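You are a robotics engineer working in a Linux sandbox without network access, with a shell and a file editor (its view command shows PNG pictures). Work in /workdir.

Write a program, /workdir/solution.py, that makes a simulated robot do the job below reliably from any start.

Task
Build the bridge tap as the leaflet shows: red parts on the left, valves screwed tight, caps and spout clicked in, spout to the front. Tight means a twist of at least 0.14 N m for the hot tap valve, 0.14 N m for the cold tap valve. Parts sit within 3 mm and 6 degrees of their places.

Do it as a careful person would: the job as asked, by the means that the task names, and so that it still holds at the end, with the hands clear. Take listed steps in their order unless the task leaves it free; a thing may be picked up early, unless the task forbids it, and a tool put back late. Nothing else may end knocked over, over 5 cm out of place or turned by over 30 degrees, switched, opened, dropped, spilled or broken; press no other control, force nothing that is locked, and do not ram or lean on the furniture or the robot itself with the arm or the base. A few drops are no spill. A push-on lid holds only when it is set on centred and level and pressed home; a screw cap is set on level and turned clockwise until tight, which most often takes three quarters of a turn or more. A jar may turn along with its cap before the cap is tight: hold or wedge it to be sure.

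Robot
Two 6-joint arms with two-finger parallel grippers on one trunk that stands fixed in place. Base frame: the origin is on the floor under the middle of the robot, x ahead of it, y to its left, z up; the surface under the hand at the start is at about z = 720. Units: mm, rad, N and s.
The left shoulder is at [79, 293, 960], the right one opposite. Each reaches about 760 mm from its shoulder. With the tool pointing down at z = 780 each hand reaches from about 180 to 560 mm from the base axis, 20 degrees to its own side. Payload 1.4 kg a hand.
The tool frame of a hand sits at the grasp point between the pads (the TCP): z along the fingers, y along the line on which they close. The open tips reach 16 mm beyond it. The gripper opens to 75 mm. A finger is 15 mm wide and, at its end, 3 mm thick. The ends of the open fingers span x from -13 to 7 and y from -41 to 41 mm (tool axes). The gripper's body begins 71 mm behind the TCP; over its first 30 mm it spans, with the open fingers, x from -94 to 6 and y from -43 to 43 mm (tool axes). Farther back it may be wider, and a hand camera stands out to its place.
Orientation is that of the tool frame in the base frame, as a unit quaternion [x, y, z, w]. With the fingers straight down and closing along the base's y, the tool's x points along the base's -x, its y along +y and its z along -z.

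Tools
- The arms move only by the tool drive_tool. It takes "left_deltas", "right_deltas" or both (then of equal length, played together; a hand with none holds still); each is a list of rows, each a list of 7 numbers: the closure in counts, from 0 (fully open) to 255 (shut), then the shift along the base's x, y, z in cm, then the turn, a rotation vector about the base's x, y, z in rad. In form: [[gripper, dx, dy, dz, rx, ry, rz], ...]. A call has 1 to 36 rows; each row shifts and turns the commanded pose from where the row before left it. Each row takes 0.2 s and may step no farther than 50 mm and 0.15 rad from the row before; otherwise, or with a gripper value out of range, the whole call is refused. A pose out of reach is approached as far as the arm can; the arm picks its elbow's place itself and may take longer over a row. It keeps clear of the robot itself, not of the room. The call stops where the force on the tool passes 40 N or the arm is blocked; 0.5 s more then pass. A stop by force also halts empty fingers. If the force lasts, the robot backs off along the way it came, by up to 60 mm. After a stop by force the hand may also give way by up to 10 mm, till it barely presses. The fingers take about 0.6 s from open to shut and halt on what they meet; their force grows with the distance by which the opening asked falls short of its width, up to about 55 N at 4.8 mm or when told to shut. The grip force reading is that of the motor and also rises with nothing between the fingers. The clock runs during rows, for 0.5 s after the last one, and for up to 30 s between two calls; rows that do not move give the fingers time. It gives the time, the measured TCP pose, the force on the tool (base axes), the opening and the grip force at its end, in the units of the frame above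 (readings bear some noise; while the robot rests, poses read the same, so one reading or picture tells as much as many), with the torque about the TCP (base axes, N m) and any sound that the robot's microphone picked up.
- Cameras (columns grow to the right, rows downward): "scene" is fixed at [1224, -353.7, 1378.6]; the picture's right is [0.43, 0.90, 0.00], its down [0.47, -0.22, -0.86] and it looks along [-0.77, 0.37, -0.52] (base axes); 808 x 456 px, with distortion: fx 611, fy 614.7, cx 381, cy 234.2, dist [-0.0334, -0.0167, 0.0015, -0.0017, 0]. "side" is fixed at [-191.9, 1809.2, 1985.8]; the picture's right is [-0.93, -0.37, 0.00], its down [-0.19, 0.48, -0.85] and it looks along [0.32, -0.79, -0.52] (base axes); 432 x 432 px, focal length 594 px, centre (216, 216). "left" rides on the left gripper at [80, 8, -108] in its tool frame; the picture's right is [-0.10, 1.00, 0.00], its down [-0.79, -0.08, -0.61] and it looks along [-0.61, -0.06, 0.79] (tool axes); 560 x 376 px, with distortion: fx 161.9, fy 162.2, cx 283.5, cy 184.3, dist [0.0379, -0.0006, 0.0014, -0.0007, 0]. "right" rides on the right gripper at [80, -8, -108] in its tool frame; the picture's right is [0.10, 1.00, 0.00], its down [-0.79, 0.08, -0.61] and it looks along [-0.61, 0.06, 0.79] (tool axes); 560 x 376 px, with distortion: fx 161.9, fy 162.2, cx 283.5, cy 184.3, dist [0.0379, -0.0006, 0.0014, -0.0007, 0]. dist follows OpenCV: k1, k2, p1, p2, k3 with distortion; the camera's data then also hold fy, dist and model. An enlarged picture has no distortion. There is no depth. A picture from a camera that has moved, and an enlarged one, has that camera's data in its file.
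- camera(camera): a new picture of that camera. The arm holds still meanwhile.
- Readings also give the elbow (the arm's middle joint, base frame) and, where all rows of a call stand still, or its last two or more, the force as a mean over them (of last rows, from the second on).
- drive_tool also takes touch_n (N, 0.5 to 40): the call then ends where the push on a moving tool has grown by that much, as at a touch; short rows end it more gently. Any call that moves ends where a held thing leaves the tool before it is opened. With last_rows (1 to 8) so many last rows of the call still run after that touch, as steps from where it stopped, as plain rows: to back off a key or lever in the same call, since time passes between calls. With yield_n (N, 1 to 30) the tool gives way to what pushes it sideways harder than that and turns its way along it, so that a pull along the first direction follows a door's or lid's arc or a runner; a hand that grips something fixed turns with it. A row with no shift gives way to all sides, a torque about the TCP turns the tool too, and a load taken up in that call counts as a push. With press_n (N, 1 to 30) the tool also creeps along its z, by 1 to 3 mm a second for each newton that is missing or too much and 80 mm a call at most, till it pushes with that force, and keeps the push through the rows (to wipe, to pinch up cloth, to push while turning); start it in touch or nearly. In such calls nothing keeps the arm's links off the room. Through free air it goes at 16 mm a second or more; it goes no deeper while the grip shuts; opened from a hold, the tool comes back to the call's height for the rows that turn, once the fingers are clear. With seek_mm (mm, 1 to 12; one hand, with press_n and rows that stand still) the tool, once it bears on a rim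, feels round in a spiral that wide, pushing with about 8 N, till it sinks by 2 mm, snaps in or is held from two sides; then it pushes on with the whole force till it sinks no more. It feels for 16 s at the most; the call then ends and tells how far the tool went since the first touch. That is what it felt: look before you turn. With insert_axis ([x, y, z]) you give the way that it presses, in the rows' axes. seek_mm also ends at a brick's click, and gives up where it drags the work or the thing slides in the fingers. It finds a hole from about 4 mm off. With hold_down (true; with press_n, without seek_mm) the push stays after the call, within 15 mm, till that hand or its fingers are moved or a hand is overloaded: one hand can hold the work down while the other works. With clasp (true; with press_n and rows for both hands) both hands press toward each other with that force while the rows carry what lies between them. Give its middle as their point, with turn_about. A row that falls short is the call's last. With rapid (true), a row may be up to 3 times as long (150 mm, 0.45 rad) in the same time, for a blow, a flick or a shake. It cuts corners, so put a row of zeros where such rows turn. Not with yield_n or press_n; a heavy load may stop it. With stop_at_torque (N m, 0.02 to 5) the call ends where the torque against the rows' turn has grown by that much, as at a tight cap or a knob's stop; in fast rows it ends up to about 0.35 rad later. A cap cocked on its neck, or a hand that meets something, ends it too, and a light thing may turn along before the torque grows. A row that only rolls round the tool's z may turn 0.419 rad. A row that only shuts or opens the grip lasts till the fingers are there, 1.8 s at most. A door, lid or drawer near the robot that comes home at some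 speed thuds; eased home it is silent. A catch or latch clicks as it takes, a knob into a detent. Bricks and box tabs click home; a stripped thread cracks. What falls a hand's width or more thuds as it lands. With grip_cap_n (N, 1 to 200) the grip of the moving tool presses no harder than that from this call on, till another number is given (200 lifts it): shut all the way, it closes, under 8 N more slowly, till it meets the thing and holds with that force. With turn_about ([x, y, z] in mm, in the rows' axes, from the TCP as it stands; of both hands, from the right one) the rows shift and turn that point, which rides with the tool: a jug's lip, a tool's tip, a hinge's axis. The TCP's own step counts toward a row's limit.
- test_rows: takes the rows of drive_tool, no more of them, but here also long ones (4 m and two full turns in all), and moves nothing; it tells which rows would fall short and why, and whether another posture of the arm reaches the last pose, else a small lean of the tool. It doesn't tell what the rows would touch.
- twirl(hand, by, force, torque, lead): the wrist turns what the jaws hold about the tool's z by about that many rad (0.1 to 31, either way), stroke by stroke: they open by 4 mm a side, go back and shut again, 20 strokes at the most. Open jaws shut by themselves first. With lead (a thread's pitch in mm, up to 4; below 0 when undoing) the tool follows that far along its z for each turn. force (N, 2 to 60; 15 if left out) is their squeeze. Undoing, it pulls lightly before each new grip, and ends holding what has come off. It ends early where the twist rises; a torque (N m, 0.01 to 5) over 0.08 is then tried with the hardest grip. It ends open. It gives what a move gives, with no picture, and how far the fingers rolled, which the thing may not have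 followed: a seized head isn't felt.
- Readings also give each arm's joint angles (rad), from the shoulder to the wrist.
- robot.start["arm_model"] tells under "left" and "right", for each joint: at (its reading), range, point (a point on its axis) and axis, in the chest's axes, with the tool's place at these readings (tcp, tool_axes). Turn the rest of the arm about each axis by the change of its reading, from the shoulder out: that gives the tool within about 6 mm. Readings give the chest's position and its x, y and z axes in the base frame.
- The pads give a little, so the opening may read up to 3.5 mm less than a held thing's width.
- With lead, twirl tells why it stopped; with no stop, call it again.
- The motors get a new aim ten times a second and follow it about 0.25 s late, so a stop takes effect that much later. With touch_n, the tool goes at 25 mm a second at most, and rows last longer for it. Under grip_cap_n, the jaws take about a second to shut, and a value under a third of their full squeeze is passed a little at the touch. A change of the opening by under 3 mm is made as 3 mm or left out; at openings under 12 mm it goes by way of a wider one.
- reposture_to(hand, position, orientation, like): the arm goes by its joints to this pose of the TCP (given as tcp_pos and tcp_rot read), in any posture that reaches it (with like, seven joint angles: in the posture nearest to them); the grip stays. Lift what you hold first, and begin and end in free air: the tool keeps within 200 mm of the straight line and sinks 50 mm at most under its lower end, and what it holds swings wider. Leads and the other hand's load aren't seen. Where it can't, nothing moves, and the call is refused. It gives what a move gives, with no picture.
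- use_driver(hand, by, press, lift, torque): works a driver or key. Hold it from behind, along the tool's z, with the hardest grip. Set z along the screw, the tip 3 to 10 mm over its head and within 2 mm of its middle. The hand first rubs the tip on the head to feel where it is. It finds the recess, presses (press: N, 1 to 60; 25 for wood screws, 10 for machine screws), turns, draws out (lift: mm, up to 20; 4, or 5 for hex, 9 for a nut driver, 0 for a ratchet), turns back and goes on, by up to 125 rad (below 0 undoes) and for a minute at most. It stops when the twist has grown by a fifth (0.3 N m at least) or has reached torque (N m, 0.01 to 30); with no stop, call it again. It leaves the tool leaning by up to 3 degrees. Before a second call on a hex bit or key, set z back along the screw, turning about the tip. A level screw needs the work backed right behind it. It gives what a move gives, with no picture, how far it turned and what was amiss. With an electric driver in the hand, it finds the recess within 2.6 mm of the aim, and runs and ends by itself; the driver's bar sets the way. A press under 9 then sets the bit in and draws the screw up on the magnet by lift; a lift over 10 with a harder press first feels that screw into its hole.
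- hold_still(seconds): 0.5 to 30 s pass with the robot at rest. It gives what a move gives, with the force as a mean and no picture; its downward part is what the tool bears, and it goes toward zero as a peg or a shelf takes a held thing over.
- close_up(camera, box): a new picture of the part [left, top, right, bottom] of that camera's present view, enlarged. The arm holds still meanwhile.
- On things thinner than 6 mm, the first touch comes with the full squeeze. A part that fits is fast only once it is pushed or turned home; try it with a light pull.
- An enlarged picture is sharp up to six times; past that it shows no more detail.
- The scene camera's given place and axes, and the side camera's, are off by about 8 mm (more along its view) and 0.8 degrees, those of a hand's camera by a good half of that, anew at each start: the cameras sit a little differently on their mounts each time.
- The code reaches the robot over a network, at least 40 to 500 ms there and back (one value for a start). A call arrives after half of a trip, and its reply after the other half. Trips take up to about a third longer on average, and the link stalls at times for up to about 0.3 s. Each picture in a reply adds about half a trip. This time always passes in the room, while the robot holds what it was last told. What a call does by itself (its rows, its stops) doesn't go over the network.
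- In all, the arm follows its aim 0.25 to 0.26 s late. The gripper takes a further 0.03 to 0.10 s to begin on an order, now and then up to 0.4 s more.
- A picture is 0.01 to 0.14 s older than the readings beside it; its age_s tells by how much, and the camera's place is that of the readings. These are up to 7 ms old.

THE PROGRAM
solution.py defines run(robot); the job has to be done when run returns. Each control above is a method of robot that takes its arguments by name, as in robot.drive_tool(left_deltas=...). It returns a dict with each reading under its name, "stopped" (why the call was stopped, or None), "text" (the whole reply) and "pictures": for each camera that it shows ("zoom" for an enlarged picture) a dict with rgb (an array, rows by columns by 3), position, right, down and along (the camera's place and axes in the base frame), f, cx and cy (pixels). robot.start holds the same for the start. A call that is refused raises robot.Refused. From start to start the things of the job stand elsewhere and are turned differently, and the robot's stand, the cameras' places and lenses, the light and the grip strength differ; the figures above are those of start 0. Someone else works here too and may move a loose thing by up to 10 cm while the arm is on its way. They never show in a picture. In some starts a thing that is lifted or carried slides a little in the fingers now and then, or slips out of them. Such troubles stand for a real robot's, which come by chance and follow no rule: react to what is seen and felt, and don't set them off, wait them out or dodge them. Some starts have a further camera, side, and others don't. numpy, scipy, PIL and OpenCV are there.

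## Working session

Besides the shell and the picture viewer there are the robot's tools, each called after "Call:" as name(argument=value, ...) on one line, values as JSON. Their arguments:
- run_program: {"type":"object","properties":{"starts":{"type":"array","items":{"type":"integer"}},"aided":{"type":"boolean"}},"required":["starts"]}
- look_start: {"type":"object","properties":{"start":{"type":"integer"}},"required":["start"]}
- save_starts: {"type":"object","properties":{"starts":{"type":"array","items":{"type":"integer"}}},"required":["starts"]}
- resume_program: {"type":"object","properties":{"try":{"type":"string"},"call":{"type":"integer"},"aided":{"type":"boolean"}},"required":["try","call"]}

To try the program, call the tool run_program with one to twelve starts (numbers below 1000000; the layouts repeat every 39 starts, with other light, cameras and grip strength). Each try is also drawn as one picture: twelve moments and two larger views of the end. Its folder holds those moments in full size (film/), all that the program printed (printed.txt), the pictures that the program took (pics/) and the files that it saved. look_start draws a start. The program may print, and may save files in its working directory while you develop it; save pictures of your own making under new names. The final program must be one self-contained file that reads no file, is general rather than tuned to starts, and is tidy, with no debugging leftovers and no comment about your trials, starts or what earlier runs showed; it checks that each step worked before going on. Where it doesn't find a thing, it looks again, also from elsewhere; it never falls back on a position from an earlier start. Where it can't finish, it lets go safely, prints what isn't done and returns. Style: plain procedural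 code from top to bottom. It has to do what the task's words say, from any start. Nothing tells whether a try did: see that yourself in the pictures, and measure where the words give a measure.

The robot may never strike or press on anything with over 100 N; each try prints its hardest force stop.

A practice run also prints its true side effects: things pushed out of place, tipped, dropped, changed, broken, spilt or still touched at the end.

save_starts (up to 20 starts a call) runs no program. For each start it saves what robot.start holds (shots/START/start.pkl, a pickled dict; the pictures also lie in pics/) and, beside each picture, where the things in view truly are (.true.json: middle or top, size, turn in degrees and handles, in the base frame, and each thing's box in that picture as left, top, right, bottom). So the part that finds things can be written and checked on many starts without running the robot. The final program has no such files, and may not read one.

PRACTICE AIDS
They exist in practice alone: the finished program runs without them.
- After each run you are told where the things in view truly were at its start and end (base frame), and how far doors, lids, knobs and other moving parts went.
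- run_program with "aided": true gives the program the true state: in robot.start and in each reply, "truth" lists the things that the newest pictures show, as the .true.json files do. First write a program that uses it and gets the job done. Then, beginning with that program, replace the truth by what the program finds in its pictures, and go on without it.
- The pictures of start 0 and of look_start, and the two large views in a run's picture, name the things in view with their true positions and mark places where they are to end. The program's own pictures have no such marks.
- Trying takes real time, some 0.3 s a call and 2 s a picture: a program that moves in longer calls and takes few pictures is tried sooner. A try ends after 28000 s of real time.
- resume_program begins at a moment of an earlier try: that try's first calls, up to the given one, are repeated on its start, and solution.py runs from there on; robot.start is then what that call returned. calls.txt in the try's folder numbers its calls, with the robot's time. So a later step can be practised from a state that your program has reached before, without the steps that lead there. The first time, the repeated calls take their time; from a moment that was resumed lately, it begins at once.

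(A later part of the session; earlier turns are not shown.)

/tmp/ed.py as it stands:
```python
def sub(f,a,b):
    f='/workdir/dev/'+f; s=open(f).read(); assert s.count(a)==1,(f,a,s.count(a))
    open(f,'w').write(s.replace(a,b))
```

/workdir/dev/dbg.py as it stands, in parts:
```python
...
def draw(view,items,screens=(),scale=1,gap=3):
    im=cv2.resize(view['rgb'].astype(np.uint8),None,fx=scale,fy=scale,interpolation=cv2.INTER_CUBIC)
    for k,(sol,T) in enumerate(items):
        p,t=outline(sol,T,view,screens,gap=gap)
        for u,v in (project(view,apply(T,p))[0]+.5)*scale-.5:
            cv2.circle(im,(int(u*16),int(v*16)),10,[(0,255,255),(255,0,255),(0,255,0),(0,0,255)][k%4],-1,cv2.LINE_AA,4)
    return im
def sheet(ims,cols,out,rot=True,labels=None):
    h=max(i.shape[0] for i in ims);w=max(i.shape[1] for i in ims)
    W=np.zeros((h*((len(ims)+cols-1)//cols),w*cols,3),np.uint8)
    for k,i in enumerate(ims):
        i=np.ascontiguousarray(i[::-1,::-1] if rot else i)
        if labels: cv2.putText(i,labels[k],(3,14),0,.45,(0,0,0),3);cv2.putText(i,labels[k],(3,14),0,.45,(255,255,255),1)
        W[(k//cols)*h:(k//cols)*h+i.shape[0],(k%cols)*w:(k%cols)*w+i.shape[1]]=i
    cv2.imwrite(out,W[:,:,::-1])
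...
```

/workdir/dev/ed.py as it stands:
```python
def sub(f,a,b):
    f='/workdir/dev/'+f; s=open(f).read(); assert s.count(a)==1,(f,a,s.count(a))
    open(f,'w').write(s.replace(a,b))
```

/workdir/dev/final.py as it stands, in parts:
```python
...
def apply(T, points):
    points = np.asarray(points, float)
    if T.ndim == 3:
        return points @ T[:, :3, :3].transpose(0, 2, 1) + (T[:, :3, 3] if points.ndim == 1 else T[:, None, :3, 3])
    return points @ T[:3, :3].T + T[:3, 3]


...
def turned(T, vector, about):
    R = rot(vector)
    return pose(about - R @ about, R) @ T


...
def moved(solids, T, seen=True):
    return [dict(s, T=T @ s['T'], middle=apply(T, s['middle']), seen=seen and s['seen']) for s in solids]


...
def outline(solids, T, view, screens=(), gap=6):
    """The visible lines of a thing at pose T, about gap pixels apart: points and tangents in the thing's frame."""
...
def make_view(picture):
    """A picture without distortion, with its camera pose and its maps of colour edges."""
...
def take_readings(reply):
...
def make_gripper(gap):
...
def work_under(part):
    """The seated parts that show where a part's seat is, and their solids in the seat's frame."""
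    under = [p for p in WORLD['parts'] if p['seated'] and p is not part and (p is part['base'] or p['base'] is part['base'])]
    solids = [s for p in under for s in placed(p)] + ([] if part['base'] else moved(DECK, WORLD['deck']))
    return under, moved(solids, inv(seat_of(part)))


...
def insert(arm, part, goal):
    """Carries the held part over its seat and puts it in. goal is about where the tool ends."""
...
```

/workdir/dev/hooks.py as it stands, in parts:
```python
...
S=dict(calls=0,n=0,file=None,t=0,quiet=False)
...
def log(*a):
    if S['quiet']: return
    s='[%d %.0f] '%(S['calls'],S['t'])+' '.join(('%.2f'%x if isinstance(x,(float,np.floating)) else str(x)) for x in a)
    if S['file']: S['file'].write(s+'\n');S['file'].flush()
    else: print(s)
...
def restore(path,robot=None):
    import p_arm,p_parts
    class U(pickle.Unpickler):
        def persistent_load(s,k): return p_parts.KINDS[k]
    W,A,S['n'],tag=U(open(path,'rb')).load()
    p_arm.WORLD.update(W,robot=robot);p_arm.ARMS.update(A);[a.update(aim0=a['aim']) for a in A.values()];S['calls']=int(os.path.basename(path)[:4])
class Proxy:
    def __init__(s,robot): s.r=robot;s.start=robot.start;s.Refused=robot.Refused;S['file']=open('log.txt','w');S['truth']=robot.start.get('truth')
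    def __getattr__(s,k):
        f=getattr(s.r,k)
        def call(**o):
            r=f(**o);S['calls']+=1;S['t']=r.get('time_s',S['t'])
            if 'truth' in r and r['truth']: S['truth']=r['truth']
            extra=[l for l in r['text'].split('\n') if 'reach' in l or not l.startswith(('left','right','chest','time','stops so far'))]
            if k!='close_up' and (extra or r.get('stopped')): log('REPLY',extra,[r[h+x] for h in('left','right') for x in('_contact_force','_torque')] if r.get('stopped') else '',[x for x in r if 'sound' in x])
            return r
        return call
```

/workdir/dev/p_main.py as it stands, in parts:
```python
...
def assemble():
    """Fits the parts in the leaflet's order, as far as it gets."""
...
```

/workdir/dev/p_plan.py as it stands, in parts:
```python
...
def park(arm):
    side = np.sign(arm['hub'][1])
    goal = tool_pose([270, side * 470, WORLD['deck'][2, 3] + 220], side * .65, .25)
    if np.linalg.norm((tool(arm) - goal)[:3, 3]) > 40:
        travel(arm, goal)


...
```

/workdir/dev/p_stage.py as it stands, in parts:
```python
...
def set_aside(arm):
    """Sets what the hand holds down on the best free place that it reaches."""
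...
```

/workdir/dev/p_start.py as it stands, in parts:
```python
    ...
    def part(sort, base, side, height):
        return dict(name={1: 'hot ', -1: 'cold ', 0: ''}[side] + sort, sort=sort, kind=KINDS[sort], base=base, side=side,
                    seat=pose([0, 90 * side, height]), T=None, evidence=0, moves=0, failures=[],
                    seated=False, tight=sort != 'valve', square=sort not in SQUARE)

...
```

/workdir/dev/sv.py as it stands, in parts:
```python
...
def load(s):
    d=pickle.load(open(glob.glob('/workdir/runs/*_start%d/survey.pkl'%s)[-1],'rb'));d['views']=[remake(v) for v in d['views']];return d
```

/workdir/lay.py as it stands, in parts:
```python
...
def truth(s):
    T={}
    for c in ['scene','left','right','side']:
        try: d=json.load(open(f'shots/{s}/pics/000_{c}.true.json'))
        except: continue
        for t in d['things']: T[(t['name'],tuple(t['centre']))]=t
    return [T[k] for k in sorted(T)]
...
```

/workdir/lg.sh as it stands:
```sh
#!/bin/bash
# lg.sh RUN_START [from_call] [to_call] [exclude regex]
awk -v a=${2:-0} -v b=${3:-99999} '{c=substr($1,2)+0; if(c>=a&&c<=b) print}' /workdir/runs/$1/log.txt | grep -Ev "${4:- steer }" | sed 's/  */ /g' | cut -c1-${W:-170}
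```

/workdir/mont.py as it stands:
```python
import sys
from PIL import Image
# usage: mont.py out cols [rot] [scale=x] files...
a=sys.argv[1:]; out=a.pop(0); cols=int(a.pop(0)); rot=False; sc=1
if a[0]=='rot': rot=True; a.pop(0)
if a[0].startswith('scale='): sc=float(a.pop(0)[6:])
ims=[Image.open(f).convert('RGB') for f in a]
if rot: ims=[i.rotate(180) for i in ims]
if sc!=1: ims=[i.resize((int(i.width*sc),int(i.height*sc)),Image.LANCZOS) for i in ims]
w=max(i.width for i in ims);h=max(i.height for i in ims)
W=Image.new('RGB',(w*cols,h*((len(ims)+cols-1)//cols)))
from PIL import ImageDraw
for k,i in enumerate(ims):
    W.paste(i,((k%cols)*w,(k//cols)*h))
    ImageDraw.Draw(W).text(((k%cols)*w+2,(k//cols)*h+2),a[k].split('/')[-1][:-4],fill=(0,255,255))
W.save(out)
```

View /tmp/m.jpg

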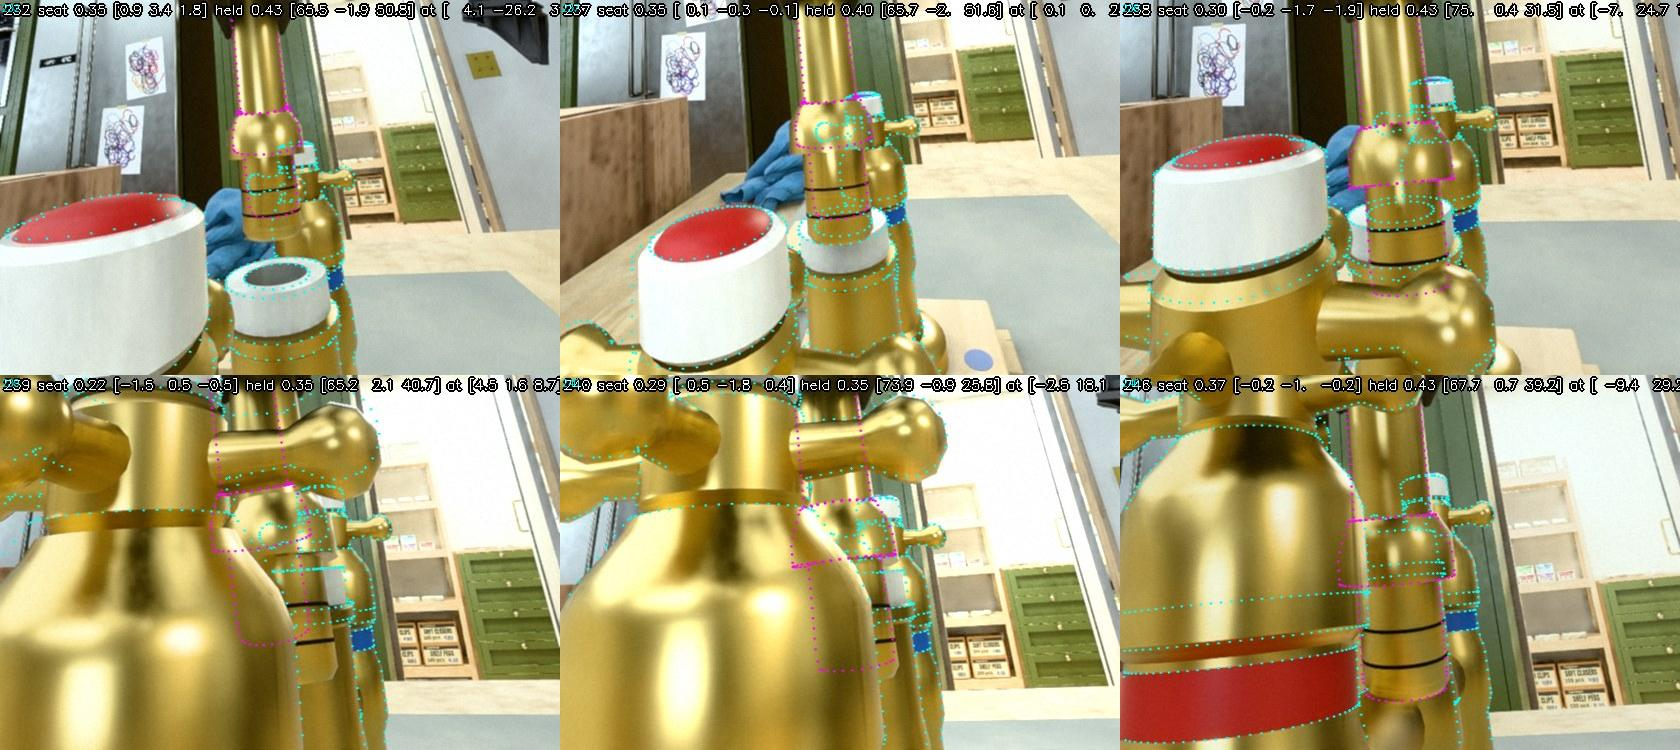

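```bash
cd /workdir/dev; cat dbg.py; cat sv.py; cat /tmp/sh.py; ls ../runs/034_start6/m | tr '\n' ' '
```

```text
from p_fit import *
import pickle,glob
def draw(view,items,screens=(),scale=1,gap=3):
    im=cv2.resize(view['rgb'].astype(np.uint8),None,fx=scale,fy=scale,interpolation=cv2.INTER_CUBIC)
    for k,(sol,T) in enumerate(items):
        p,t=outline(sol,T,view,screens,gap=gap)
        for u,v in (project(view,apply(T,p))[0]+.5)*scale-.5:
            cv2.circle(im,(int(u*16),int(v*16)),10,[(0,255,255),(255,0,255),(0,255,0),(0,0,255)][k%4],-1,cv2.LINE_AA,4)
    return im
def sheet(ims,cols,out,rot=True,labels=None):
    h=max(i.shape[0] for i in ims);w=max(i.shape[1] for i in ims)
    W=np.zeros((h*((len(ims)+cols-1)//cols),w*cols,3),np.uint8)
    for k,i in enumerate(ims):
        i=np.ascontiguousarray(i[::-1,::-1] if rot else i)
        if labels: cv2.putText(i,labels[k],(3,14),0,.45,(0,0,0),3);cv2.putText(i,labels[k],(3,14),0,.45,(255,255,255),1)
        W[(k//cols)*h:(k//cols)*h+i.shape[0],(k%cols)*w:(k%cols)*w+i.shape[1]]=i
    cv2.imwrite(out,W[:,:,::-1])
def crop(im,uv,size):
    x,y=int(uv[0]-size/2),int(uv[1]-size/2)
    return cv2.warpAffine(im,np.float32([[1,0,-x],[0,1,-y]]),(size,size))
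import sys;sys.path.insert(0,'/workdir/dev')
from stub import *
import pickle,glob,dbg
STARTS=[1, 8, 12, 14, 18, 20, 24, 26, 27, 32, 34, 37]
def remake(v):
    T=v['T'];w=make_view(dict(rgb=cv2.imdecode(v['png'],1),position=T[:3,3],right=T[:3,0],down=T[:3,1],along=T[:3,2],f=v['f'],cx=v['c'][0]+.5,cy=v['c'][1]+.5))
    w.update({k:x for k,x in v.items() if k not in('png',)});w['hand']=moved(make_gripper(75),v['tool'],False);w['arm']=v.get('hand');return w
def load(s):
    d=pickle.load(open(glob.glob('/workdir/runs/*_start%d/survey.pkl'%s)[-1],'rb'));d['views']=[remake(v) for v in d['views']];return d
import re,glob,collections,numpy as np,sys
d=collections.defaultdict(list);low=[]
for f in sorted(sum((glob.glob('runs/%s_*/log.txt'%a) for a in sys.argv[1:]),[])):
    for l in open(f):
        m=re.match(r'\[.*\] #(\d+) (?:hot |cold )?(flange|body|valve|shroud|handle|cap|bush|spout) ([\d.]+) \[(.*)\]',l)
        if m:
            d[m[2]].append(float(m[3]))
            if float(m[3])<.45: low.append((f[5:-8],m[1],m[2],m[3],np.round(np.linalg.norm(list(map(float,m[4].split()))),1)))
for k,v in d.items(): print(k,len(v),np.percentile(v,[0,5,15,25,50,75,100]).round(2))
print(*[' '.join(map(str,x)) for x in low],sep=' | ')
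0034.pkl 0074.pkl 0093.pkl 0104.pkl 0120.pkl 0134.pkl 0145.pkl 0156.pkl 0168.pkl 0180.pkl 0196.pkl 0206.pkl 0282.pkl 0302.pkl 0312.pkl 0396.pkl 0422.pkl 0432.pkl 0448.pkl 0458.pkl 0475.pkl 0500.pkl 0510.pkl 0525.pkl 0537.pkl 0573.pkl 0583.pkl 0603.pkl 0615.pkl 0639.pkl 0656.pkl 0673.pkl 0707.pkl 0738.pkl 
```

```bash
cd /workdir/dev; cat > hv.py <<'E'
import sys;sys.path.insert(0,'/workdir/dev')
import hooks,pickle,glob,dbg
from p_main import *
def loadv(run,n,gap=19.2):
    v,Ts,label=pickle.load(open('/workdir/runs/%s/v/%03d.pkl'%(run,n),'rb'))
    T=v['T'];w=make_view(dict(rgb=cv2.imdecode(v['png'],1),position=T[:3,3],right=T[:3,0],down=T[:3,1],along=T[:3,2],f=v['f'],cx=v['c'][0]+.5,cy=v['c'][1]+.5))
    w.update({k:x for k,x in v.items() if k!='png'});w['hand']=moved(make_gripper(gap),v['tool'],False)
    return w,Ts,label
def state(run,call):
    ms=sorted(glob.glob('/workdir/runs/%s/m/*.pkl'%run));m=[x for x in ms if int(x[-8:-4])<=call][-1]
    hooks.restore(m);return m
def P(name): return [p for p in WORLD['parts'] if p['name']==name][0]
E
cat > /tmp/a.py <<'E'
from hv import *
run='034_start6';state(run,707);part=P('spout');kind=part['kind']
w8,Ts8,_=loadv(run,238);true=inv(w8['tool'])@Ts8[1]
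ims=[];lab=[]
for n in(232,237):
    w,Ts,l=loadv(run,n);back=inv(w['tool']);own=dict(w,T=back@w['T'])
    screens=moved(w['hand']+moved(work_under(part)[1],Ts[0]),back)
    print(n,l,w['f'])
    best=None
    for a in np.arange(-.3,.45,.05):
        H=turned(true,Y*a,PAD)
        T,s,_=fit(kind['solids'],H,[own],[1.5,.5,1.5,.015,.01,.015],apply(inv(H),PAD),screens,12)
        print(' %.2f'%a,T[:3,3],'%.2f'%s,len(outline(kind['solids'],T,own,screens)[0]))
        if abs(a)<.01: ims.append(dbg.draw(own,[(kind['solids'],T)],screens,scale=2,gap=6))
dbg.sheet(ims,2,'/tmp/m.jpg')
E
PYTHONPATH=. python3 /tmp/a.py
```

```text
Traceback (most recent call last):
  File "/tmp/a.py", line 1, in <module>
    from hv import *
  File "/workdir/dev/hv.py", line 2, in <module>
    import hooks,pickle,glob,dbg
  File "/workdir/dev/hooks.py", line 1, in <module>
    import numpy as np, os, pickle, cv2, time
ModuleNotFoundError: No module named 'cv2'
```

View /tmp/m.jpg

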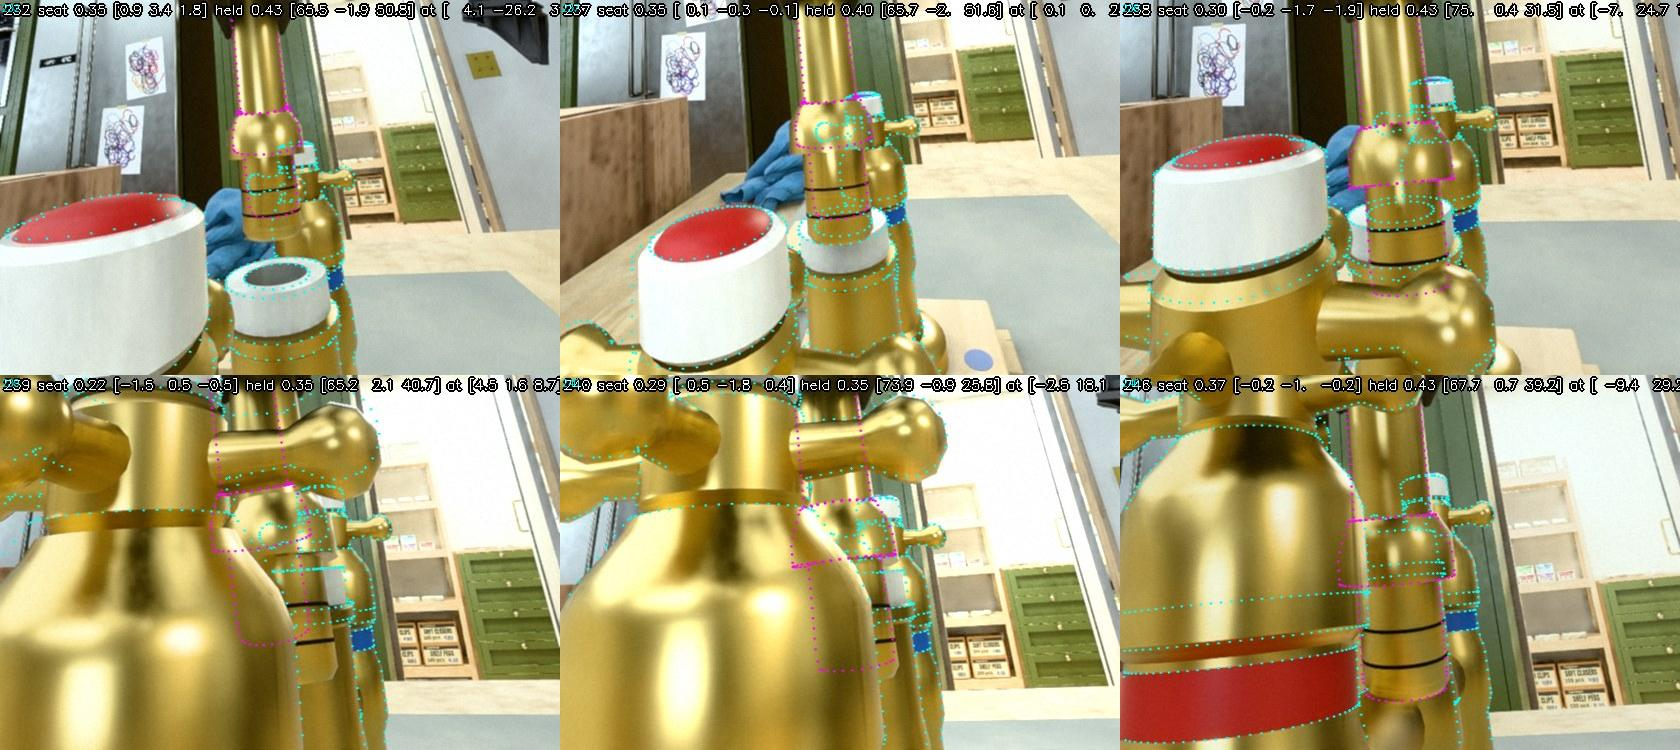

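```bash
cd /workdir/dev; echo $PYTHONPATH; cat > /workdir/py <<'E'
#!/bin/bash
PYTHONPATH=$PYTHONPATH:/workdir/dev exec python3 "$@"
E
chmod +x /workdir/py; /workdir/py /tmp/a.py
```

```text
232 seat 0.35 [0.9 3.4 1.8] held 0.43 [65.5 -1.9 50.8] at [  4.1 -26.2  37.5] 339.6
 -0.30 [64.84 -1.91 51.64] 0.40 108
 -0.25 [65.58 -1.82 50.69] 0.42 112
 -0.20 [68.79 -1.35 47.47] 0.34 112
 -0.15 [70.04 -0.71 42.82] 0.34 112
 -0.10 [72.87  0.28 36.01] 0.37 103
 -0.05 [74.19  0.49 33.34] 0.39 112
 -0.00 [75.61  0.59 29.66] 0.37 129
 0.05 [76.04  0.56 29.3 ] 0.33 122
 0.10 [76.51  0.38 28.22] 0.35 119
 0.15 [77.09  0.42 26.29] 0.32 120
 0.20 [77.57  0.42 23.77] 0.30 133
 0.25 [77.32 -0.13 13.42] 0.21 134
 0.30 [77.04  0.05 10.51] 0.20 134
 0.35 [76.92  0.08  5.86] 0.19 132
 0.40 [76.59 -0.18  0.86] 0.18 135
237 seat 0.35 [ 0.1 -0.3 -0.1] held 0.40 [65.7 -2.  51.6] at [ 0.1  0.  28.3] 379.4
 -0.30 [63.88 -2.12 53.42] 0.38 123
 -0.25 [65.38 -1.87 51.32] 0.38 123
 -0.20 [66.19 -1.78 50.36] 0.38 123
 -0.15 [71.55  0.37 37.9 ] 0.33 125
 -0.10 [73.04  0.41 35.31] 0.36 119
 -0.05 [74.8   0.42 31.54] 0.38 131
 -0.00 [75.31  0.52 30.74] 0.36 140
 0.05 [75.78  0.55 29.53] 0.33 139
 0.10 [76.53  0.18 27.07] 0.30 135
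 0.15 [77.14  0.22 24.97] 0.28 130
 0.20 [77.4   0.3  22.41] 0.27 145
 0.25 [77.04  0.04 15.85] 0.17 143
 0.30 [76.89 -0.25  8.02] 0.21 147
 0.35 [76.59 -0.3   5.52] 0.21 146
 0.40 [76.32 -0.34  1.65] 0.21 149
```

View /tmp/m.jpg

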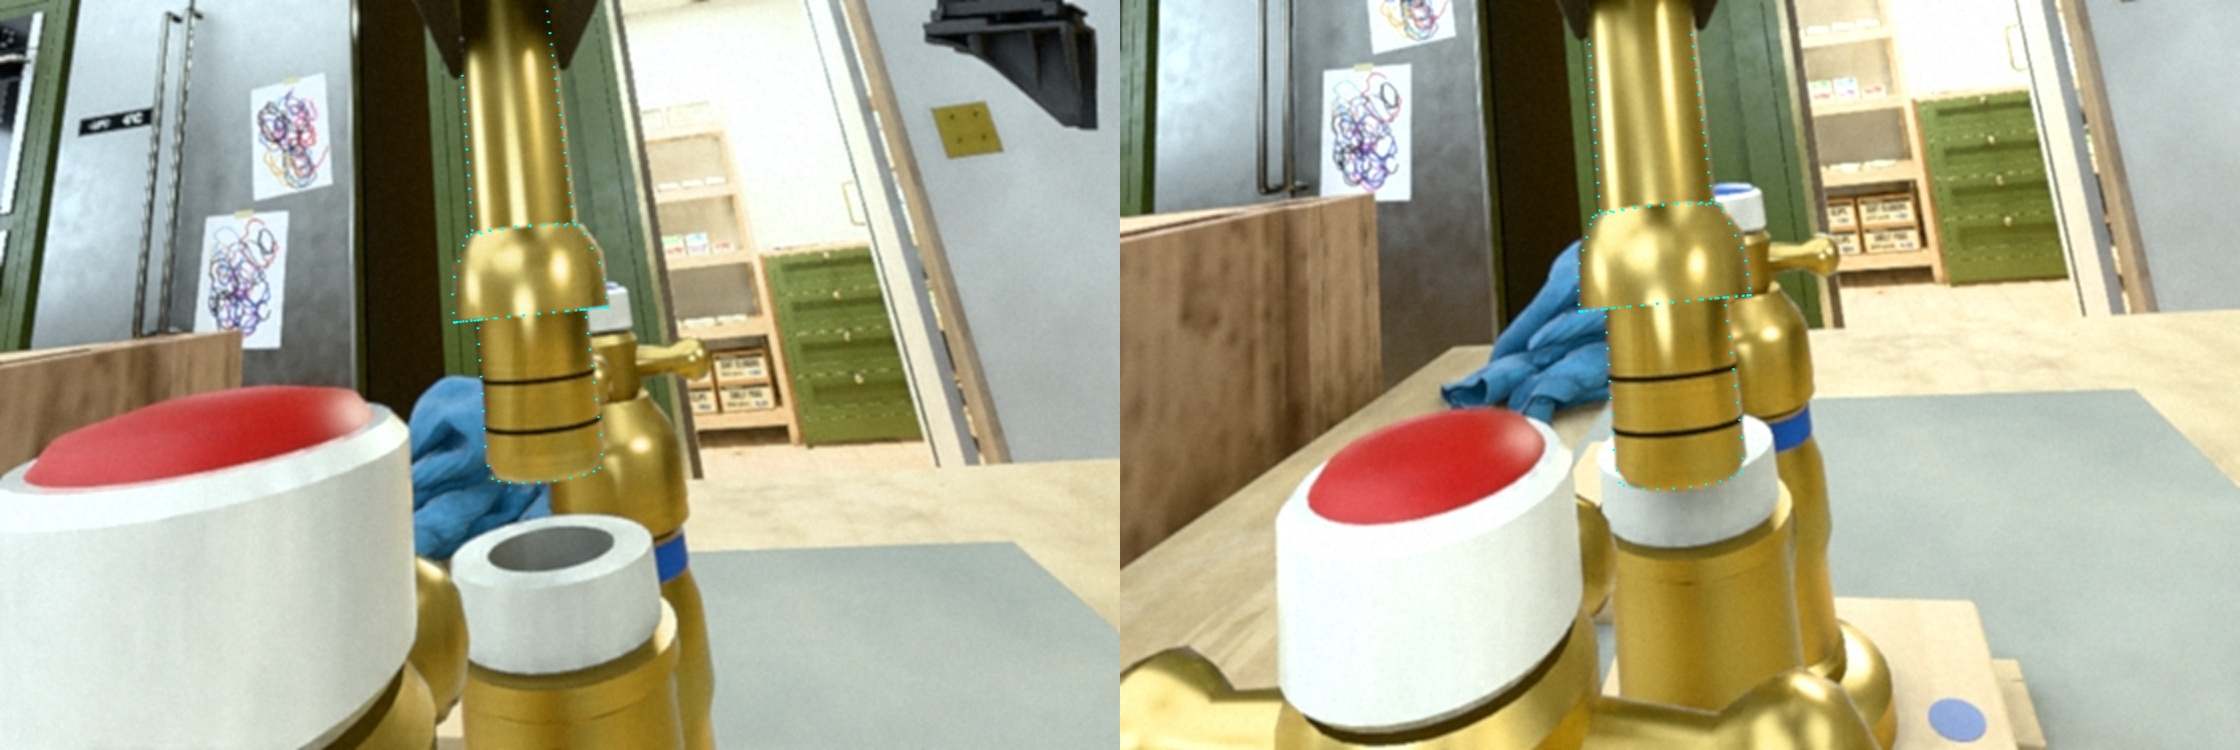

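```bash
cd /workdir; W=190 ./lg.sh 034_start13 $(grep "MARK spout" runs/034_start13/log.txt | head -1 | sed 's/\[\([0-9]*\).*/\1/') 9999 " steer |travel|paint|overlook" | head -70; echo; W=200 ./lg.sh 034_start37 $(grep "MARK bush" runs/034_start37/log.txt | head -1 | sed 's/\[\([0-9]*\).*/\1/') 9999 " steer |travel|paint|overlook" | head -45
```

```text
[868 1647] #286 seated 0.59 0.84 off [ 2. -0.4 0.4] h -0.3 yaw -15.0
[868 1647] MARK spout cpu 156
[868 1647] PLAN spout -23.33 left None 254 [0, 141] -11.50 -11.83 0 0
[870 1655] #287 spout 0.56 [-3.55 -0.36 5.23]
[874 1659] #288 spout 0.55 [-0.5 0.77 -0.16]
[881 1670] gripped spout 19.30 19.40
[885 1682] #289 seat 0.43 [ 1.6 -1.1 2.9] held 0.43 [77. 0.4 6.6] at [-3.8 2.5 37.1]
[885 1682] line up 0 off [-5.78 3.14] 13.58 tilt [-1.62 -1.66 1.03]
[888 1686] #290 seat 0.45 [0.2 0.8 0.4] held 0.48 [77.1 0.4 6.5] at [ 0.4 -1.1 28.8]
[888 1686] line up 1 off [-0.43 -0.83] 5.28 tilt [ 0.05 -0.15 0.99]
[892 1691] #291 seat 0.43 [-0.8 -1.1 -0.5] held 0.47 [77.1 0.4 6.5] at [ 2. 1.2 31.3]
[892 1691] line up 2 off [0.84 1.56] 7.78 tilt [0.46 0.12 0.77]
[896 1695] #292 seat 0.44 [ 0.1 -0.3 0.5] held 0.47 [77. 0.4 6.6] at [ 1.9 0.9 31.1]
[896 1695] line up 3 off [0.73 1.25] 7.56 tilt [0.35 0.05 0.81]
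[900 1700] #293 seat 0.45 [-0. 0.3 -0.3] held 0.48 [77. 0.4 6.7] at [ 1.5 0.5 30.8]
[900 1700] line up 4 off [0.35 0.83] 7.30 tilt [ 0.36 -0.12 0.88]
[904 1705] #294 seat 0.44 [ 0.2 0.5 -0. ] held 0.48 [77. 0.4 6.7] at [ 1.7 0.4 31.3]
[904 1705] line up 5 off [0.56 0.79] 7.75 tilt [0.25 0.09 0.9 ]
[906 1706] #295 seat 0.43 [ 0. 0.2 -0. ] held 0.48 [77. 0.3 6.8] at [ 0.9 -0.8 31.8]
[906 1706] line up 6 off [-0.37 -0.41] 8.27 tilt [ 0.57 -0.03 1.22]
[906 1706] MARK lined spout cpu 161
[908 1708] #296 seat 0.42 [-0.9 0.2 -1.3] held 0.49 [76.5 0.2 8.2] at [ 0.4 -1.5 18.8]
[911 1713] #297 seat 0.44 [0. 0.3 0. ] held 0.59 [83.1 0.7 28.4] at [ 15.5 -14.5 -3.9]
[911 1713] press 1.00 10 0.00
[913 1716] #298 seat 0.42 [-0.1 0.1 1.4] held 0.55 [83.2 0.5 28.6] at [ 15.1 -14.3 -4. ]
[913 1716] press 1.00 16 0.00
[915 1721] #299 seat 0.42 [-0.3 -0.2 -0. ] held 0.55 [83.4 0.3 28.2] at [ 15.1 -14.4 -3.9]
[915 1721] press 1.00 22 0.00
[916 1726] REPLY ['heard: snap'] []
[917 1726] #300 seat 0.44 [-1. -1.5 0.1] held 0.58 [83.3 0.7 28.6] at [ 15.5 -14.5 -5.3]
[921 1731] #301 seated 0.37 0.57 off [-0. 0.2 2.1] h 0.1 yaw -8.1
[921 1731] MARK end cpu 164
[923 1738] #302 seated 0.32 0.27 off [-1.6 -2.4 -0.2] h 0.6 yaw -8.3
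[925 1742] #303 hot handle 0.31 [-6.4 -3.85 -1.39]
[928 1752] #304 seated 0.27 0.32 off [-6. -0. 2.2] h -0.3 yaw 91.4
[931 1763] #305 seated 0.24 0.14 off [-1.6 -1. -0.1] h -7.1 yaw 7.3
[933 1766] #306 seated 0.37 0.36 off [-7.7 -1.5 3. ] h 0.3 yaw -0.8
[937 1781] #307 seated 0.23 0.41 off [-0.7 -0.9 1.9] h -1.9 yaw -2.6

[756 1474] #254 seated 0.33 0.71 off [8.2 2.7 4.3] h 1.0 yaw 14.7
[756 1474] MARK bush cpu 144
[756 1474] PLAN bush -0.28 right None 0 [1, 11] -0.10 -0.18 0 0
[758 1480] #255 bush 0.64 [2.14 2.71 2.43]
[760 1482] #256 bush 0.68 [-1.29 1.23 -0.51]
[767 1493] gripped bush 30.50 32.00
[770 1502] #257 seat 0.44 [1.2 2.9 0.2] held 0.52 [19.9 -1.1 37.2] at [ 3.5 -4.2 48.1]
[770 1502] line up 0 off [ 0.49 -5.38] 22.08 tilt [ 1.34 2.19 -0.01]
[777 1511] #258 seat 0.49 [ 0.9 -2.8 -0.2] held 0.48 [20.3 -1. 36.7] at [ 1. 4.2 35.8]
[777 1511] line up 1 off [-0.39 3.57] 9.84 tilt [-0.48 0.46 0.01]
[780 1515] #259 seat 0.52 [0.3 0.3 0.1] held 0.52 [20.6 -1. 36.4] at [ 0.4 -0.4 32.4]
[780 1515] line up 2 off [-0.6 -0.82] 6.43 tilt [ 0.23 -0.2 -0. ]
[784 1520] #260 seat 0.53 [-0. -0.3 -0.3] held 0.51 [20.5 -1. 36.4] at [ 0.6 0.3 32.7]
[784 1520] line up 3 off [-0.41 -0.1 ] 6.71 tilt [-0.12 -0.28 0. ]
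[784 1520] MARK lined bush cpu 147
[786 1521] #261 seat 0.54 [-0.7 0.2 -2.5] held 0.53 [19.6 -1.1 37.4] at [ 0.3 0.2 22.9]
[786 1521] press 3 3 1
[788 1527] #262 seat 0.55 [0.6 0.5 2.1] held 0.52 [19.8 -1. 37.3] at [ 0.3 0.3 21.2]
[791 1531] #263 seat 0.56 [-0.4 0.3 -2.7] held 0.56 [19.8 -1. 37.3] at [ 0.6 0.3 21. ]
[791 1531] press 9.00 10 1.20
[793 1537] #264 seat 0.55 [ 0.5 -0.1 2. ] held 0.58 [19.9 -0.9 37.2] at [ 0.6 0.4 18.5]
[793 1537] press 9.00 16 1.20
[795 1544] #265 seat 0.55 [ 0.1 -0.8 0.3] held 0.55 [19.8 -0.9 37.2] at [ 0.4 0.3 15.9]
[795 1544] press 9.00 22 0.00
[797 1549] #266 seat 0.55 [-1.2 1. 0.3] held 0.55 [20. -0.9 36.9] at [0.4 0.2 8. ]
[797 1549] press 9.00 28 0.00
[798 1552] REPLY ['stopped in row 12 (right hand): the arm was blocked (hand on something outside); the commanded pose is now the measured one'] [[0.3, -0.4, 0.0], [0.06, 0.0, -0.01], [-1.0, 0.1, 2.2]
[800 1553] #267 seat 0.49 [-0. 0.8 -0.5] held 0.59 [20.7 -1. 36.1] at [-0.1 -0.1 3.1]
[800 1553] press 4.03 34 0.00
[801 1556] REPLY ['stopped in row 12 (right hand): the arm was blocked (hand on something outside); the commanded pose is now the measured one'] [[0.2, -0.5, 0.3], [0.03, 0.0, -0.01], [1.4, 0.3, 1.3],
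[803 1557] #268 seat 0.46 [-0.9 0.3 0.1] held 0.59 [20.7 -0.9 36. ] at [0.2 0.1 2.9]
[803 1557] press 3.99 40 0.00
[804 1560] REPLY ['stopped in row 12 (right hand): the arm was blocked (hand on something outside); the commanded pose is now the measured one'] [[-0.7, 0.4, 0.4], [0.03, 0.01, 0.01], [-4.8, -1.9, 2.1
[806 1561] #269 seat 0.48 [-0.1 -0.7 0.3] held 0.60 [20.8 -0.9 36. ] at [0.2 0.1 2.9]
[806 1561] press 3.98 46 0.00
[807 1564] REPLY ['stopped in row 11 (right hand): the arm was blocked (hand on something outside); the commanded pose is now the measured one'] [[-0.9, -0.1, 0.1], [0.0, 0.03, -0.02], [1.0, 0.2, 1.2]
[809 1565] #270 seat 0.51 [-0.2 0.1 -0.1] held 0.61 [20.9 -0.8 35.9] at [0.1 0.1 2.9]
[809 1565] press 3.96 46 0.00
[810 1568] REPLY ['stopped in row 11 (right hand): the arm was blocked (hand on something outside); the commanded pose is now the measured one'] [[-0.4, 0.4, 0.0], [-0.01, 0.01, 0.01], [1.6, 1.4, 1.3]
[812 1568] #271 seat 0.53 [ 0.4 0.2 -0.2] held 0.62 [21. -0.8 35.9] at [-0.1 0. 2.9]
[814 1572] #272 seat 0.39 [-4.3 0.6 10.6] held 0.46 [20.6 -0.6 36.3] at [-0.2 -0. 2.8]
[814 1572] line up 0 off [4.48 1.98] -23.17 tilt [0.08 0.46 0.01]
[819 1580] #273 seat 0.26 [-1.4 -0.5 4.1] held 0.46 [19.7 -0.3 37.1] at [-4.7 -2.2 7.9]
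[819 1580] line up 1 off [-1.43 -0.77] -18.10 tilt [-0.56 0.56 0.01]
[824 1588] #274 seat 0.19 [ 4.6 3. -3. ] held 0.41 [19.4 -0.2 37.3] at [-24.6 -9. 3.1]
```

```bash
cd /workdir; python3 mont.py /tmp/m.jpg 3 runs/034_start13/v/{295,296,297,300,301}.jpg runs/034_start37/v/269.jpg; grep -n "bush" runs/034_start{10,13,18,2,31,6}/log.txt | grep -E "PLAN|gripped"; for s in 10 13 18 2 31 6; do echo $s; awk '/MARK lined bush/{f=1} /MARK spout/{f=0} f' runs/034_start$s/log.txt | grep -E "seat|press|REPLY" | sed 's/  */ /g' | sed 's/.*at \[/at [/; s/.*REPLY.*/STOP/; s/.*press/P/' | tr '\n' ' '; echo; done
```

```text
runs/034_start10/log.txt:533:[605 1463] PLAN bush -0.24 right  None 0 [1, 11] -0.09 -0.15 0 0
runs/034_start10/log.txt:541:[612 1478] gripped bush 29.90 32.00
runs/034_start13/log.txt:734:[829 1576] PLAN bush -0.53 left  None 0 [0, 11] -0.13 -0.40 0 0
runs/034_start13/log.txt:742:[840 1594] gripped bush 30.80 32.00
runs/034_start18/log.txt:736:[851 1694] PLAN bush -0.50 right  None 0 [1, 14] -0.16 -0.35 0 0
runs/034_start18/log.txt:744:[860 1710] gripped bush 29.90 32.00
runs/034_start2/log.txt:621:[687 1389] PLAN bush -0.48 left  None 0 [0, 10] -0.35 -0.13 0 0
runs/034_start2/log.txt:629:[693 1402] gripped bush 30.00 32.00
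runs/034_start31/log.txt:640:[703 1634] PLAN bush -0.25 right  None 0 [1, 11] -0.10 -0.15 0 0
runs/034_start31/log.txt:648:[712 1651] gripped bush 30.10 32.00
runs/034_start6/log.txt:560:[615 1273] PLAN bush -0.44 left  None 0 [0, 12] -0.12 -0.32 0 0
runs/034_start6/log.txt:569:[625 1293] gripped bush 30.90 32.00
10
at [ 0.8 0.9 24.1] P 3 3 1 at [ 1. 0.8 23.7] P 3 5 2 at [ 0.5 0.5 23.7] at [ 1.4 1.3 39.1] at [ 0. -0.4 30.7] at [ 1.3 0.6 31.9] at [ 1.3 0.6 24.2] P 3 3 1 at [ 0.5 0.3 22. ] at [ 0.9 0.5 21.6] P 9.00 10 1.20 at [ 0.8 0.5 16.3] P 9.00 16 1.20 at [ 0. -0. -0.2] [662 1578] #225 seated 0.55 0.79 off [ 1.4 -0.2 -0.8] h -0.1 yaw -32.1 
13
at [-0.2 -0.4 23.8] P 3 3 1 at [-0.1 -0.4 21.4] at [-0.1 -0.3 21.2] P 9.00 10 1.20 at [ 0.1 -0.2 15.1] P 9.00 16 1.20 at [-1. 0.3 0. ] [868 1647] #286 seated 0.59 0.84 off [ 2. -0.4 0.4] h -0.3 yaw -15.0 
18
at [ 0.3 0.2 24.3] P 3 3 1 at [-0.2 0. 21.2] at [ 1.3 0.1 20.6] P 9.00 10 1.20 at [ 1.2 0.2 17.5] P 9.00 16 1.20 at [ 4.6 0.7 12.5] P 9.00 22 0.00 STOP at [ 1. 0.3 13.3] P 9.00 28 0.00 STOP at [ 0.3 0.3 13. ] P 9.00 34 0.00 STOP at [-0.3 0.2 9.7] P 9.00 40 0.00 STOP at [-2.7 -0.6 0.3] [900 1780] #281 seated 0.49 0.37 off [ 0.2 -0. -3.3] h 1.0 yaw -32.6 
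2
at [ 0.5 -0.2 22.9] P 3 3 1 at [ 0.3 -0.1 20.9] at [ 0.4 -0.2 20.7] P 9.00 10 1.20 at [ 0.9 -0.2 11.5] P 9.00 16 1.20 at [-0.1 0.1 -0.3] [719 1453] #259 seated 0.65 0.83 off [ 0.3 -0.8 0.4] h -0.6 yaw -58.9 
31
at [-0.2 0.3 23.2] P 3 3 1 at [-0.3 0.2 21.1] at [ 2.7 1.1 17.8] P 9.00 10 1.20 at [0.1 0. 9.4] P 9.00 16 1.20 at [-0.1 -0.1 -0.1] [735 1700] #237 seated 0.60 0.81 off [ 0.6 0.3 -0.1] h -0.0 yaw -14.9 
6
at [-0.8 0.5 24.1] P 3 3 1 at [-0.9 0.5 21.3] at [-0.7 0.4 21.1] P 9.00 10 1.20 at [-1.1 0.6 17.9] P 9.00 16 1.20 at [-1.2 0.7 6.7] P 7.22 22 0.00 at [-0.6 0.6 0.6] [656 1352] #225 seated 0.61 0.71 off [2.3 0.3 0.4] h 0.9 yaw -21.3 
```

View /tmp/m.jpg

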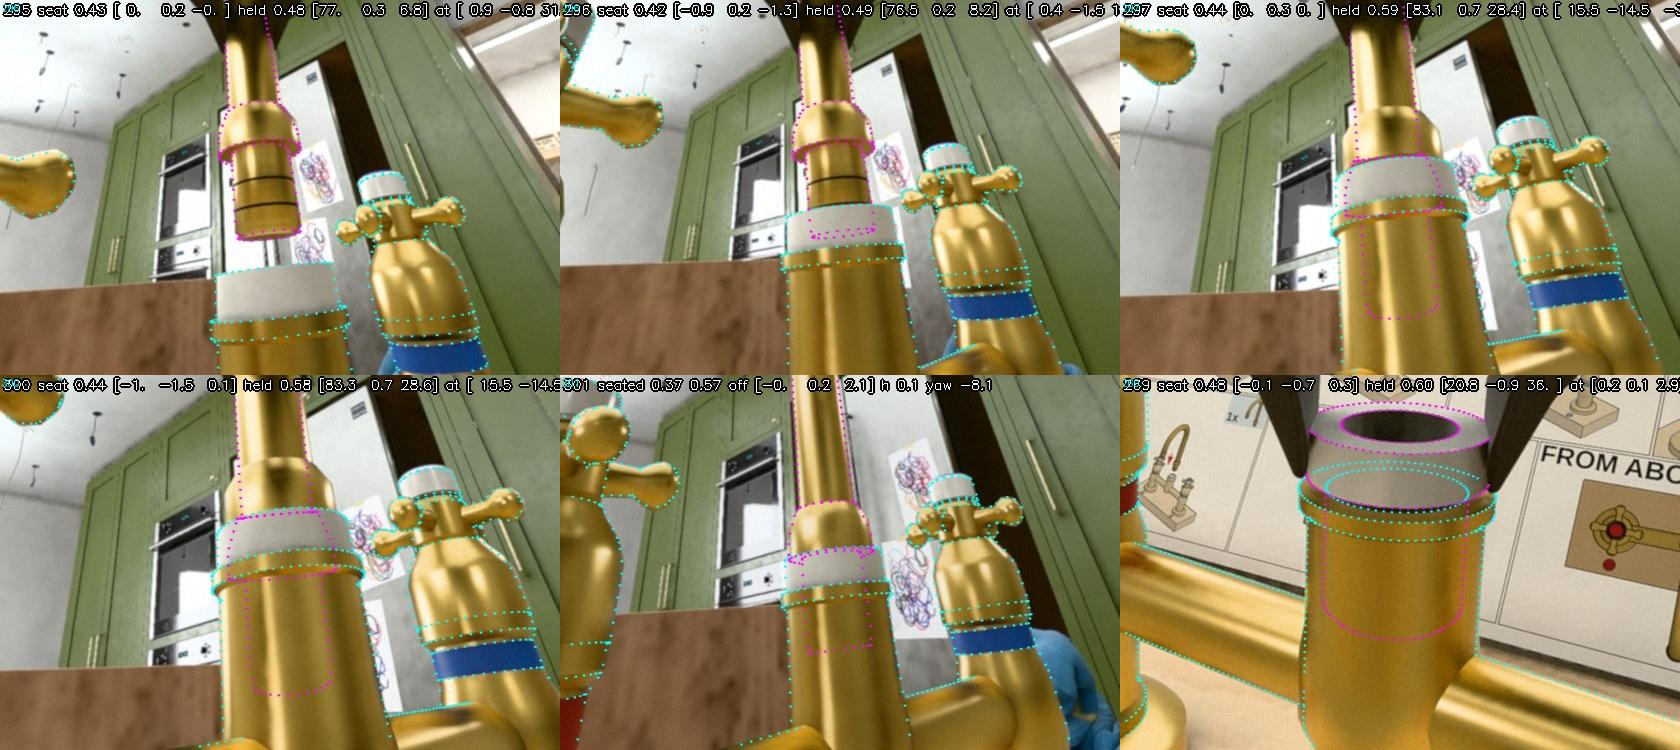

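```bash
cd /workdir; python3 -c "
import json;d=json.load(open('shots/1/pics/000_scene.true.json')) if __import__('os').path.exists('shots/1/pics/000_scene.true.json') else None
print(str(d)[:700])"; ls shots | head -3; ls shots/1; cd dev; python3 - <<'E'
from ed import sub
sub('hooks.py',"""            if 'truth' in r and r['truth']: S['truth']=r['truth']
""","""            if 'truth' in r and r['truth']: S['truth']=r['truth'];watch(r['truth'])
""")
sub('hooks.py',"""class Proxy:""","""SEEN={}
def watch(truth):
    import p_arm
    held=[a['part']['sort'] for a in p_arm.ARMS.values() if a.get('part')]
    out=[]
    for t in (truth['things'] if isinstance(truth,dict) else truth):
        p=t.get('middle') or t.get('top')
        if p is None: continue
        n=t['name'];p=np.array(p,float)
        if n in SEEN and np.abs(p-SEEN[n]).max()>1.5 and not any(h in n for h in held):
            out.append('%s %s'%(n,p.round(1)));SEEN[n]=p
        SEEN.setdefault(n,p)
    if out: log('TRUTH',*out)
class Proxy:""")
E
cat > /workdir/res.sh <<'E'
#!/bin/bash
# res.sh RUN_START CALL [python statements]  -> writes solution.py that resumes from a mark
cat > /workdir/solution.py <<X
import sys; sys.path.insert(0,'/workdir/dev')
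import hooks
from p_main import *
def P(name): return [p for p in WORLD['parts'] if p['name']==name][0]
def run(robot):
    robot=hooks.Proxy(robot)
    hooks.restore('/workdir/runs/$1/m/$(printf %04d $2).pkl',robot)
    take_readings(robot.start)
    ${3:-assemble()}
    for arm in ARMS.values():
        set_aside(arm);park(arm)
    print([(p['name'],k) for p in WORLD['parts'] for k in('seated','tight','square') if not p.get(k,1)])
X
E
chmod +x /workdir/res.sh; /workdir/res.sh 034_start13 868
```

```text
{'time_s': 0.0, 'things': [{'name': 'deck flange', 'centre': [323.0, 248.0, 726.0], 'size': [54.0, 54.0, 12.0], 'yaw': -129.0, 'tilt': 0, 'foot_top_z': [720.0, 732.0], 'box': [464, 223, 492, 245]}, {'name': 'deck flange', 'centre': [363.0, 374.0, 738.0], 'size': [54.0, 54.0, 12.0], 'yaw': 133.0, 'tilt': 29, 'foot_top_z': [714.0, 762.0], 'box': [530, 241, 558, 254]}, {'name': 'bridge body', 'centre': [330.0, 5.0, 769.0], 'size': [216.0, 36.0, 78.0], 'yaw': 179.0, 'tilt': 6, 'foot_top_z': [720.0, 819.0], 'box': [341, 171, 372, 266]}, {'name': 'valve shroud', 'centre': [335.0, -83.0, 732.0], 'size': [37.0, 37.0, 24.0], 'yaw': -18.0, 'tilt': 0, 'foot_top_z': [720.0, 744.0], 'box': [307, 219, 325
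0
1
10
pics
start.pkl
```

```bash
cd /workdir; python3 -c "
import json,glob;d=json.load(open('shots/1/pics/000_scene.true.json'))
print([t['name'] for t in d['things']], list(d))"; cd dev; python3 - <<'E'
import re
s=open('hooks.py').read()
a=s.index('SEEN={}');b=s.index('class Proxy')
s=s[:a]+'''SEEN={}
def watch(truth):
    import p_arm
    held=[a['part']['sort'] for a in p_arm.ARMS.values() if a.get('part')]
    out=[]
    for t in (truth['things'] if isinstance(truth,dict) else truth):
        if 'centre' not in t: continue
        n=t['name'];p=np.array(list(t['centre'])+[t.get('tilt',0)],float)
        if any(h in n for h in held): continue
        twin=any(w in n for w in('flange','shroud','handle'))
        old=SEEN.setdefault(n,[])
        d=[np.abs(p-o).max() for o in old]
        if d and min(d)>1.5: out.append('%s %s y%.0f'%(n,p.round(1),t.get('yaw',0)))
        if not d or min(d)>1.5: SEEN[n]=old+[p] if twin else [p]
    if out: log('TRUTH',*out)
'''+s[b:]
open('hooks.py','w').write(s)
E
```

```text
['deck flange', 'deck flange', 'bridge body', 'valve shroud', 'cross handle', 'valve shroud', 'cross handle', 'spout bush', 'hot tap valve', 'hot index cap', 'cold tap valve', 'cold index cap', 'swan neck spout', 'oak tap deck', 'tap kit board'] ['time_s', 'things']
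```

Call:
resume_program(try="034_start13", call=868, aided=true)

```text
start 13: the program ran to its end; ended at 1749 s after 50 calls; force stops 0; side effects: none; picture: runs/035_start13/film.png
truly, at the start (base frame, mm): deck flange middle [485.0, 212.0, 744.0], turned 149.0 degrees; deck flange middle [401.0, 423.0, 735.0], turned 86.0 degrees; bridge body middle [386.0, 84.0, 759.0], turned 92.0 degrees; valve shroud middle [490.0, -46.0, 750.0], turned -33.0 degrees; cross handle middle [374.0, -162.0, 728.0], turned -77.0 degrees; valve shroud middle [633.0, -192.0, 750.0], turned 14.0 degrees; cross handle middle [461.0, -301.0, 746.0], turned -33.0 degrees; spout bush middle [384.0, 240.0, 737.0], turned 137.0 degrees; hot tap valve middle [705.0, -135.0, 774.0], turned -90.0 degrees; hot index cap middle [470.0, -135.0, 744.0], turned -90.0 degrees; cold tap valve middle [705.0, -200.0, 774.0], turned -90.0 degrees; cold index cap middle [453.0, -178.0, 744.0], turned 92.0 degrees; swan neck spout middle [661.0, 337.0, 760.0], turned 111.0 degrees; oak tap deck middle [610.0, 60.0, 770.0], turned -90.0 degrees; tap kit board middle [590.0, 60.0, 740.0], turned -90.0 degrees
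truly, at the end (base frame, mm): deck flange middle [612.0, -30.0, 774.0], turned 136.0 degrees; deck flange middle [611.0, 150.0, 774.0], turned 40.0 degrees; bridge body middle [610.0, 60.0, 819.0], turned -90.0 degrees; valve shroud middle [610.0, 150.0, 862.0], turned -78.0 degrees; cross handle middle [611.0, 150.0, 882.0], turned -91.0 degrees; valve shroud middle [610.0, -30.0, 862.0], turned 46.0 degrees; cross handle middle [611.0, -30.0, 882.0], turned 0.0 degrees; spout bush middle [610.0, 60.0, 849.0], turned 122.0 degrees; hot tap valve middle [611.0, 150.0, 864.0], turned -61.0 degrees; hot index cap middle [610.0, 150.0, 897.0], turned -38.0 degrees; cold tap valve middle [610.0, -30.0, 864.0], turned -73.0 degrees; cold index cap middle [610.0, -30.0, 897.0], turned 109.0 degrees; swan neck spout middle [551.0, 60.0, 950.0], turned -90.0 degrees
[]
```

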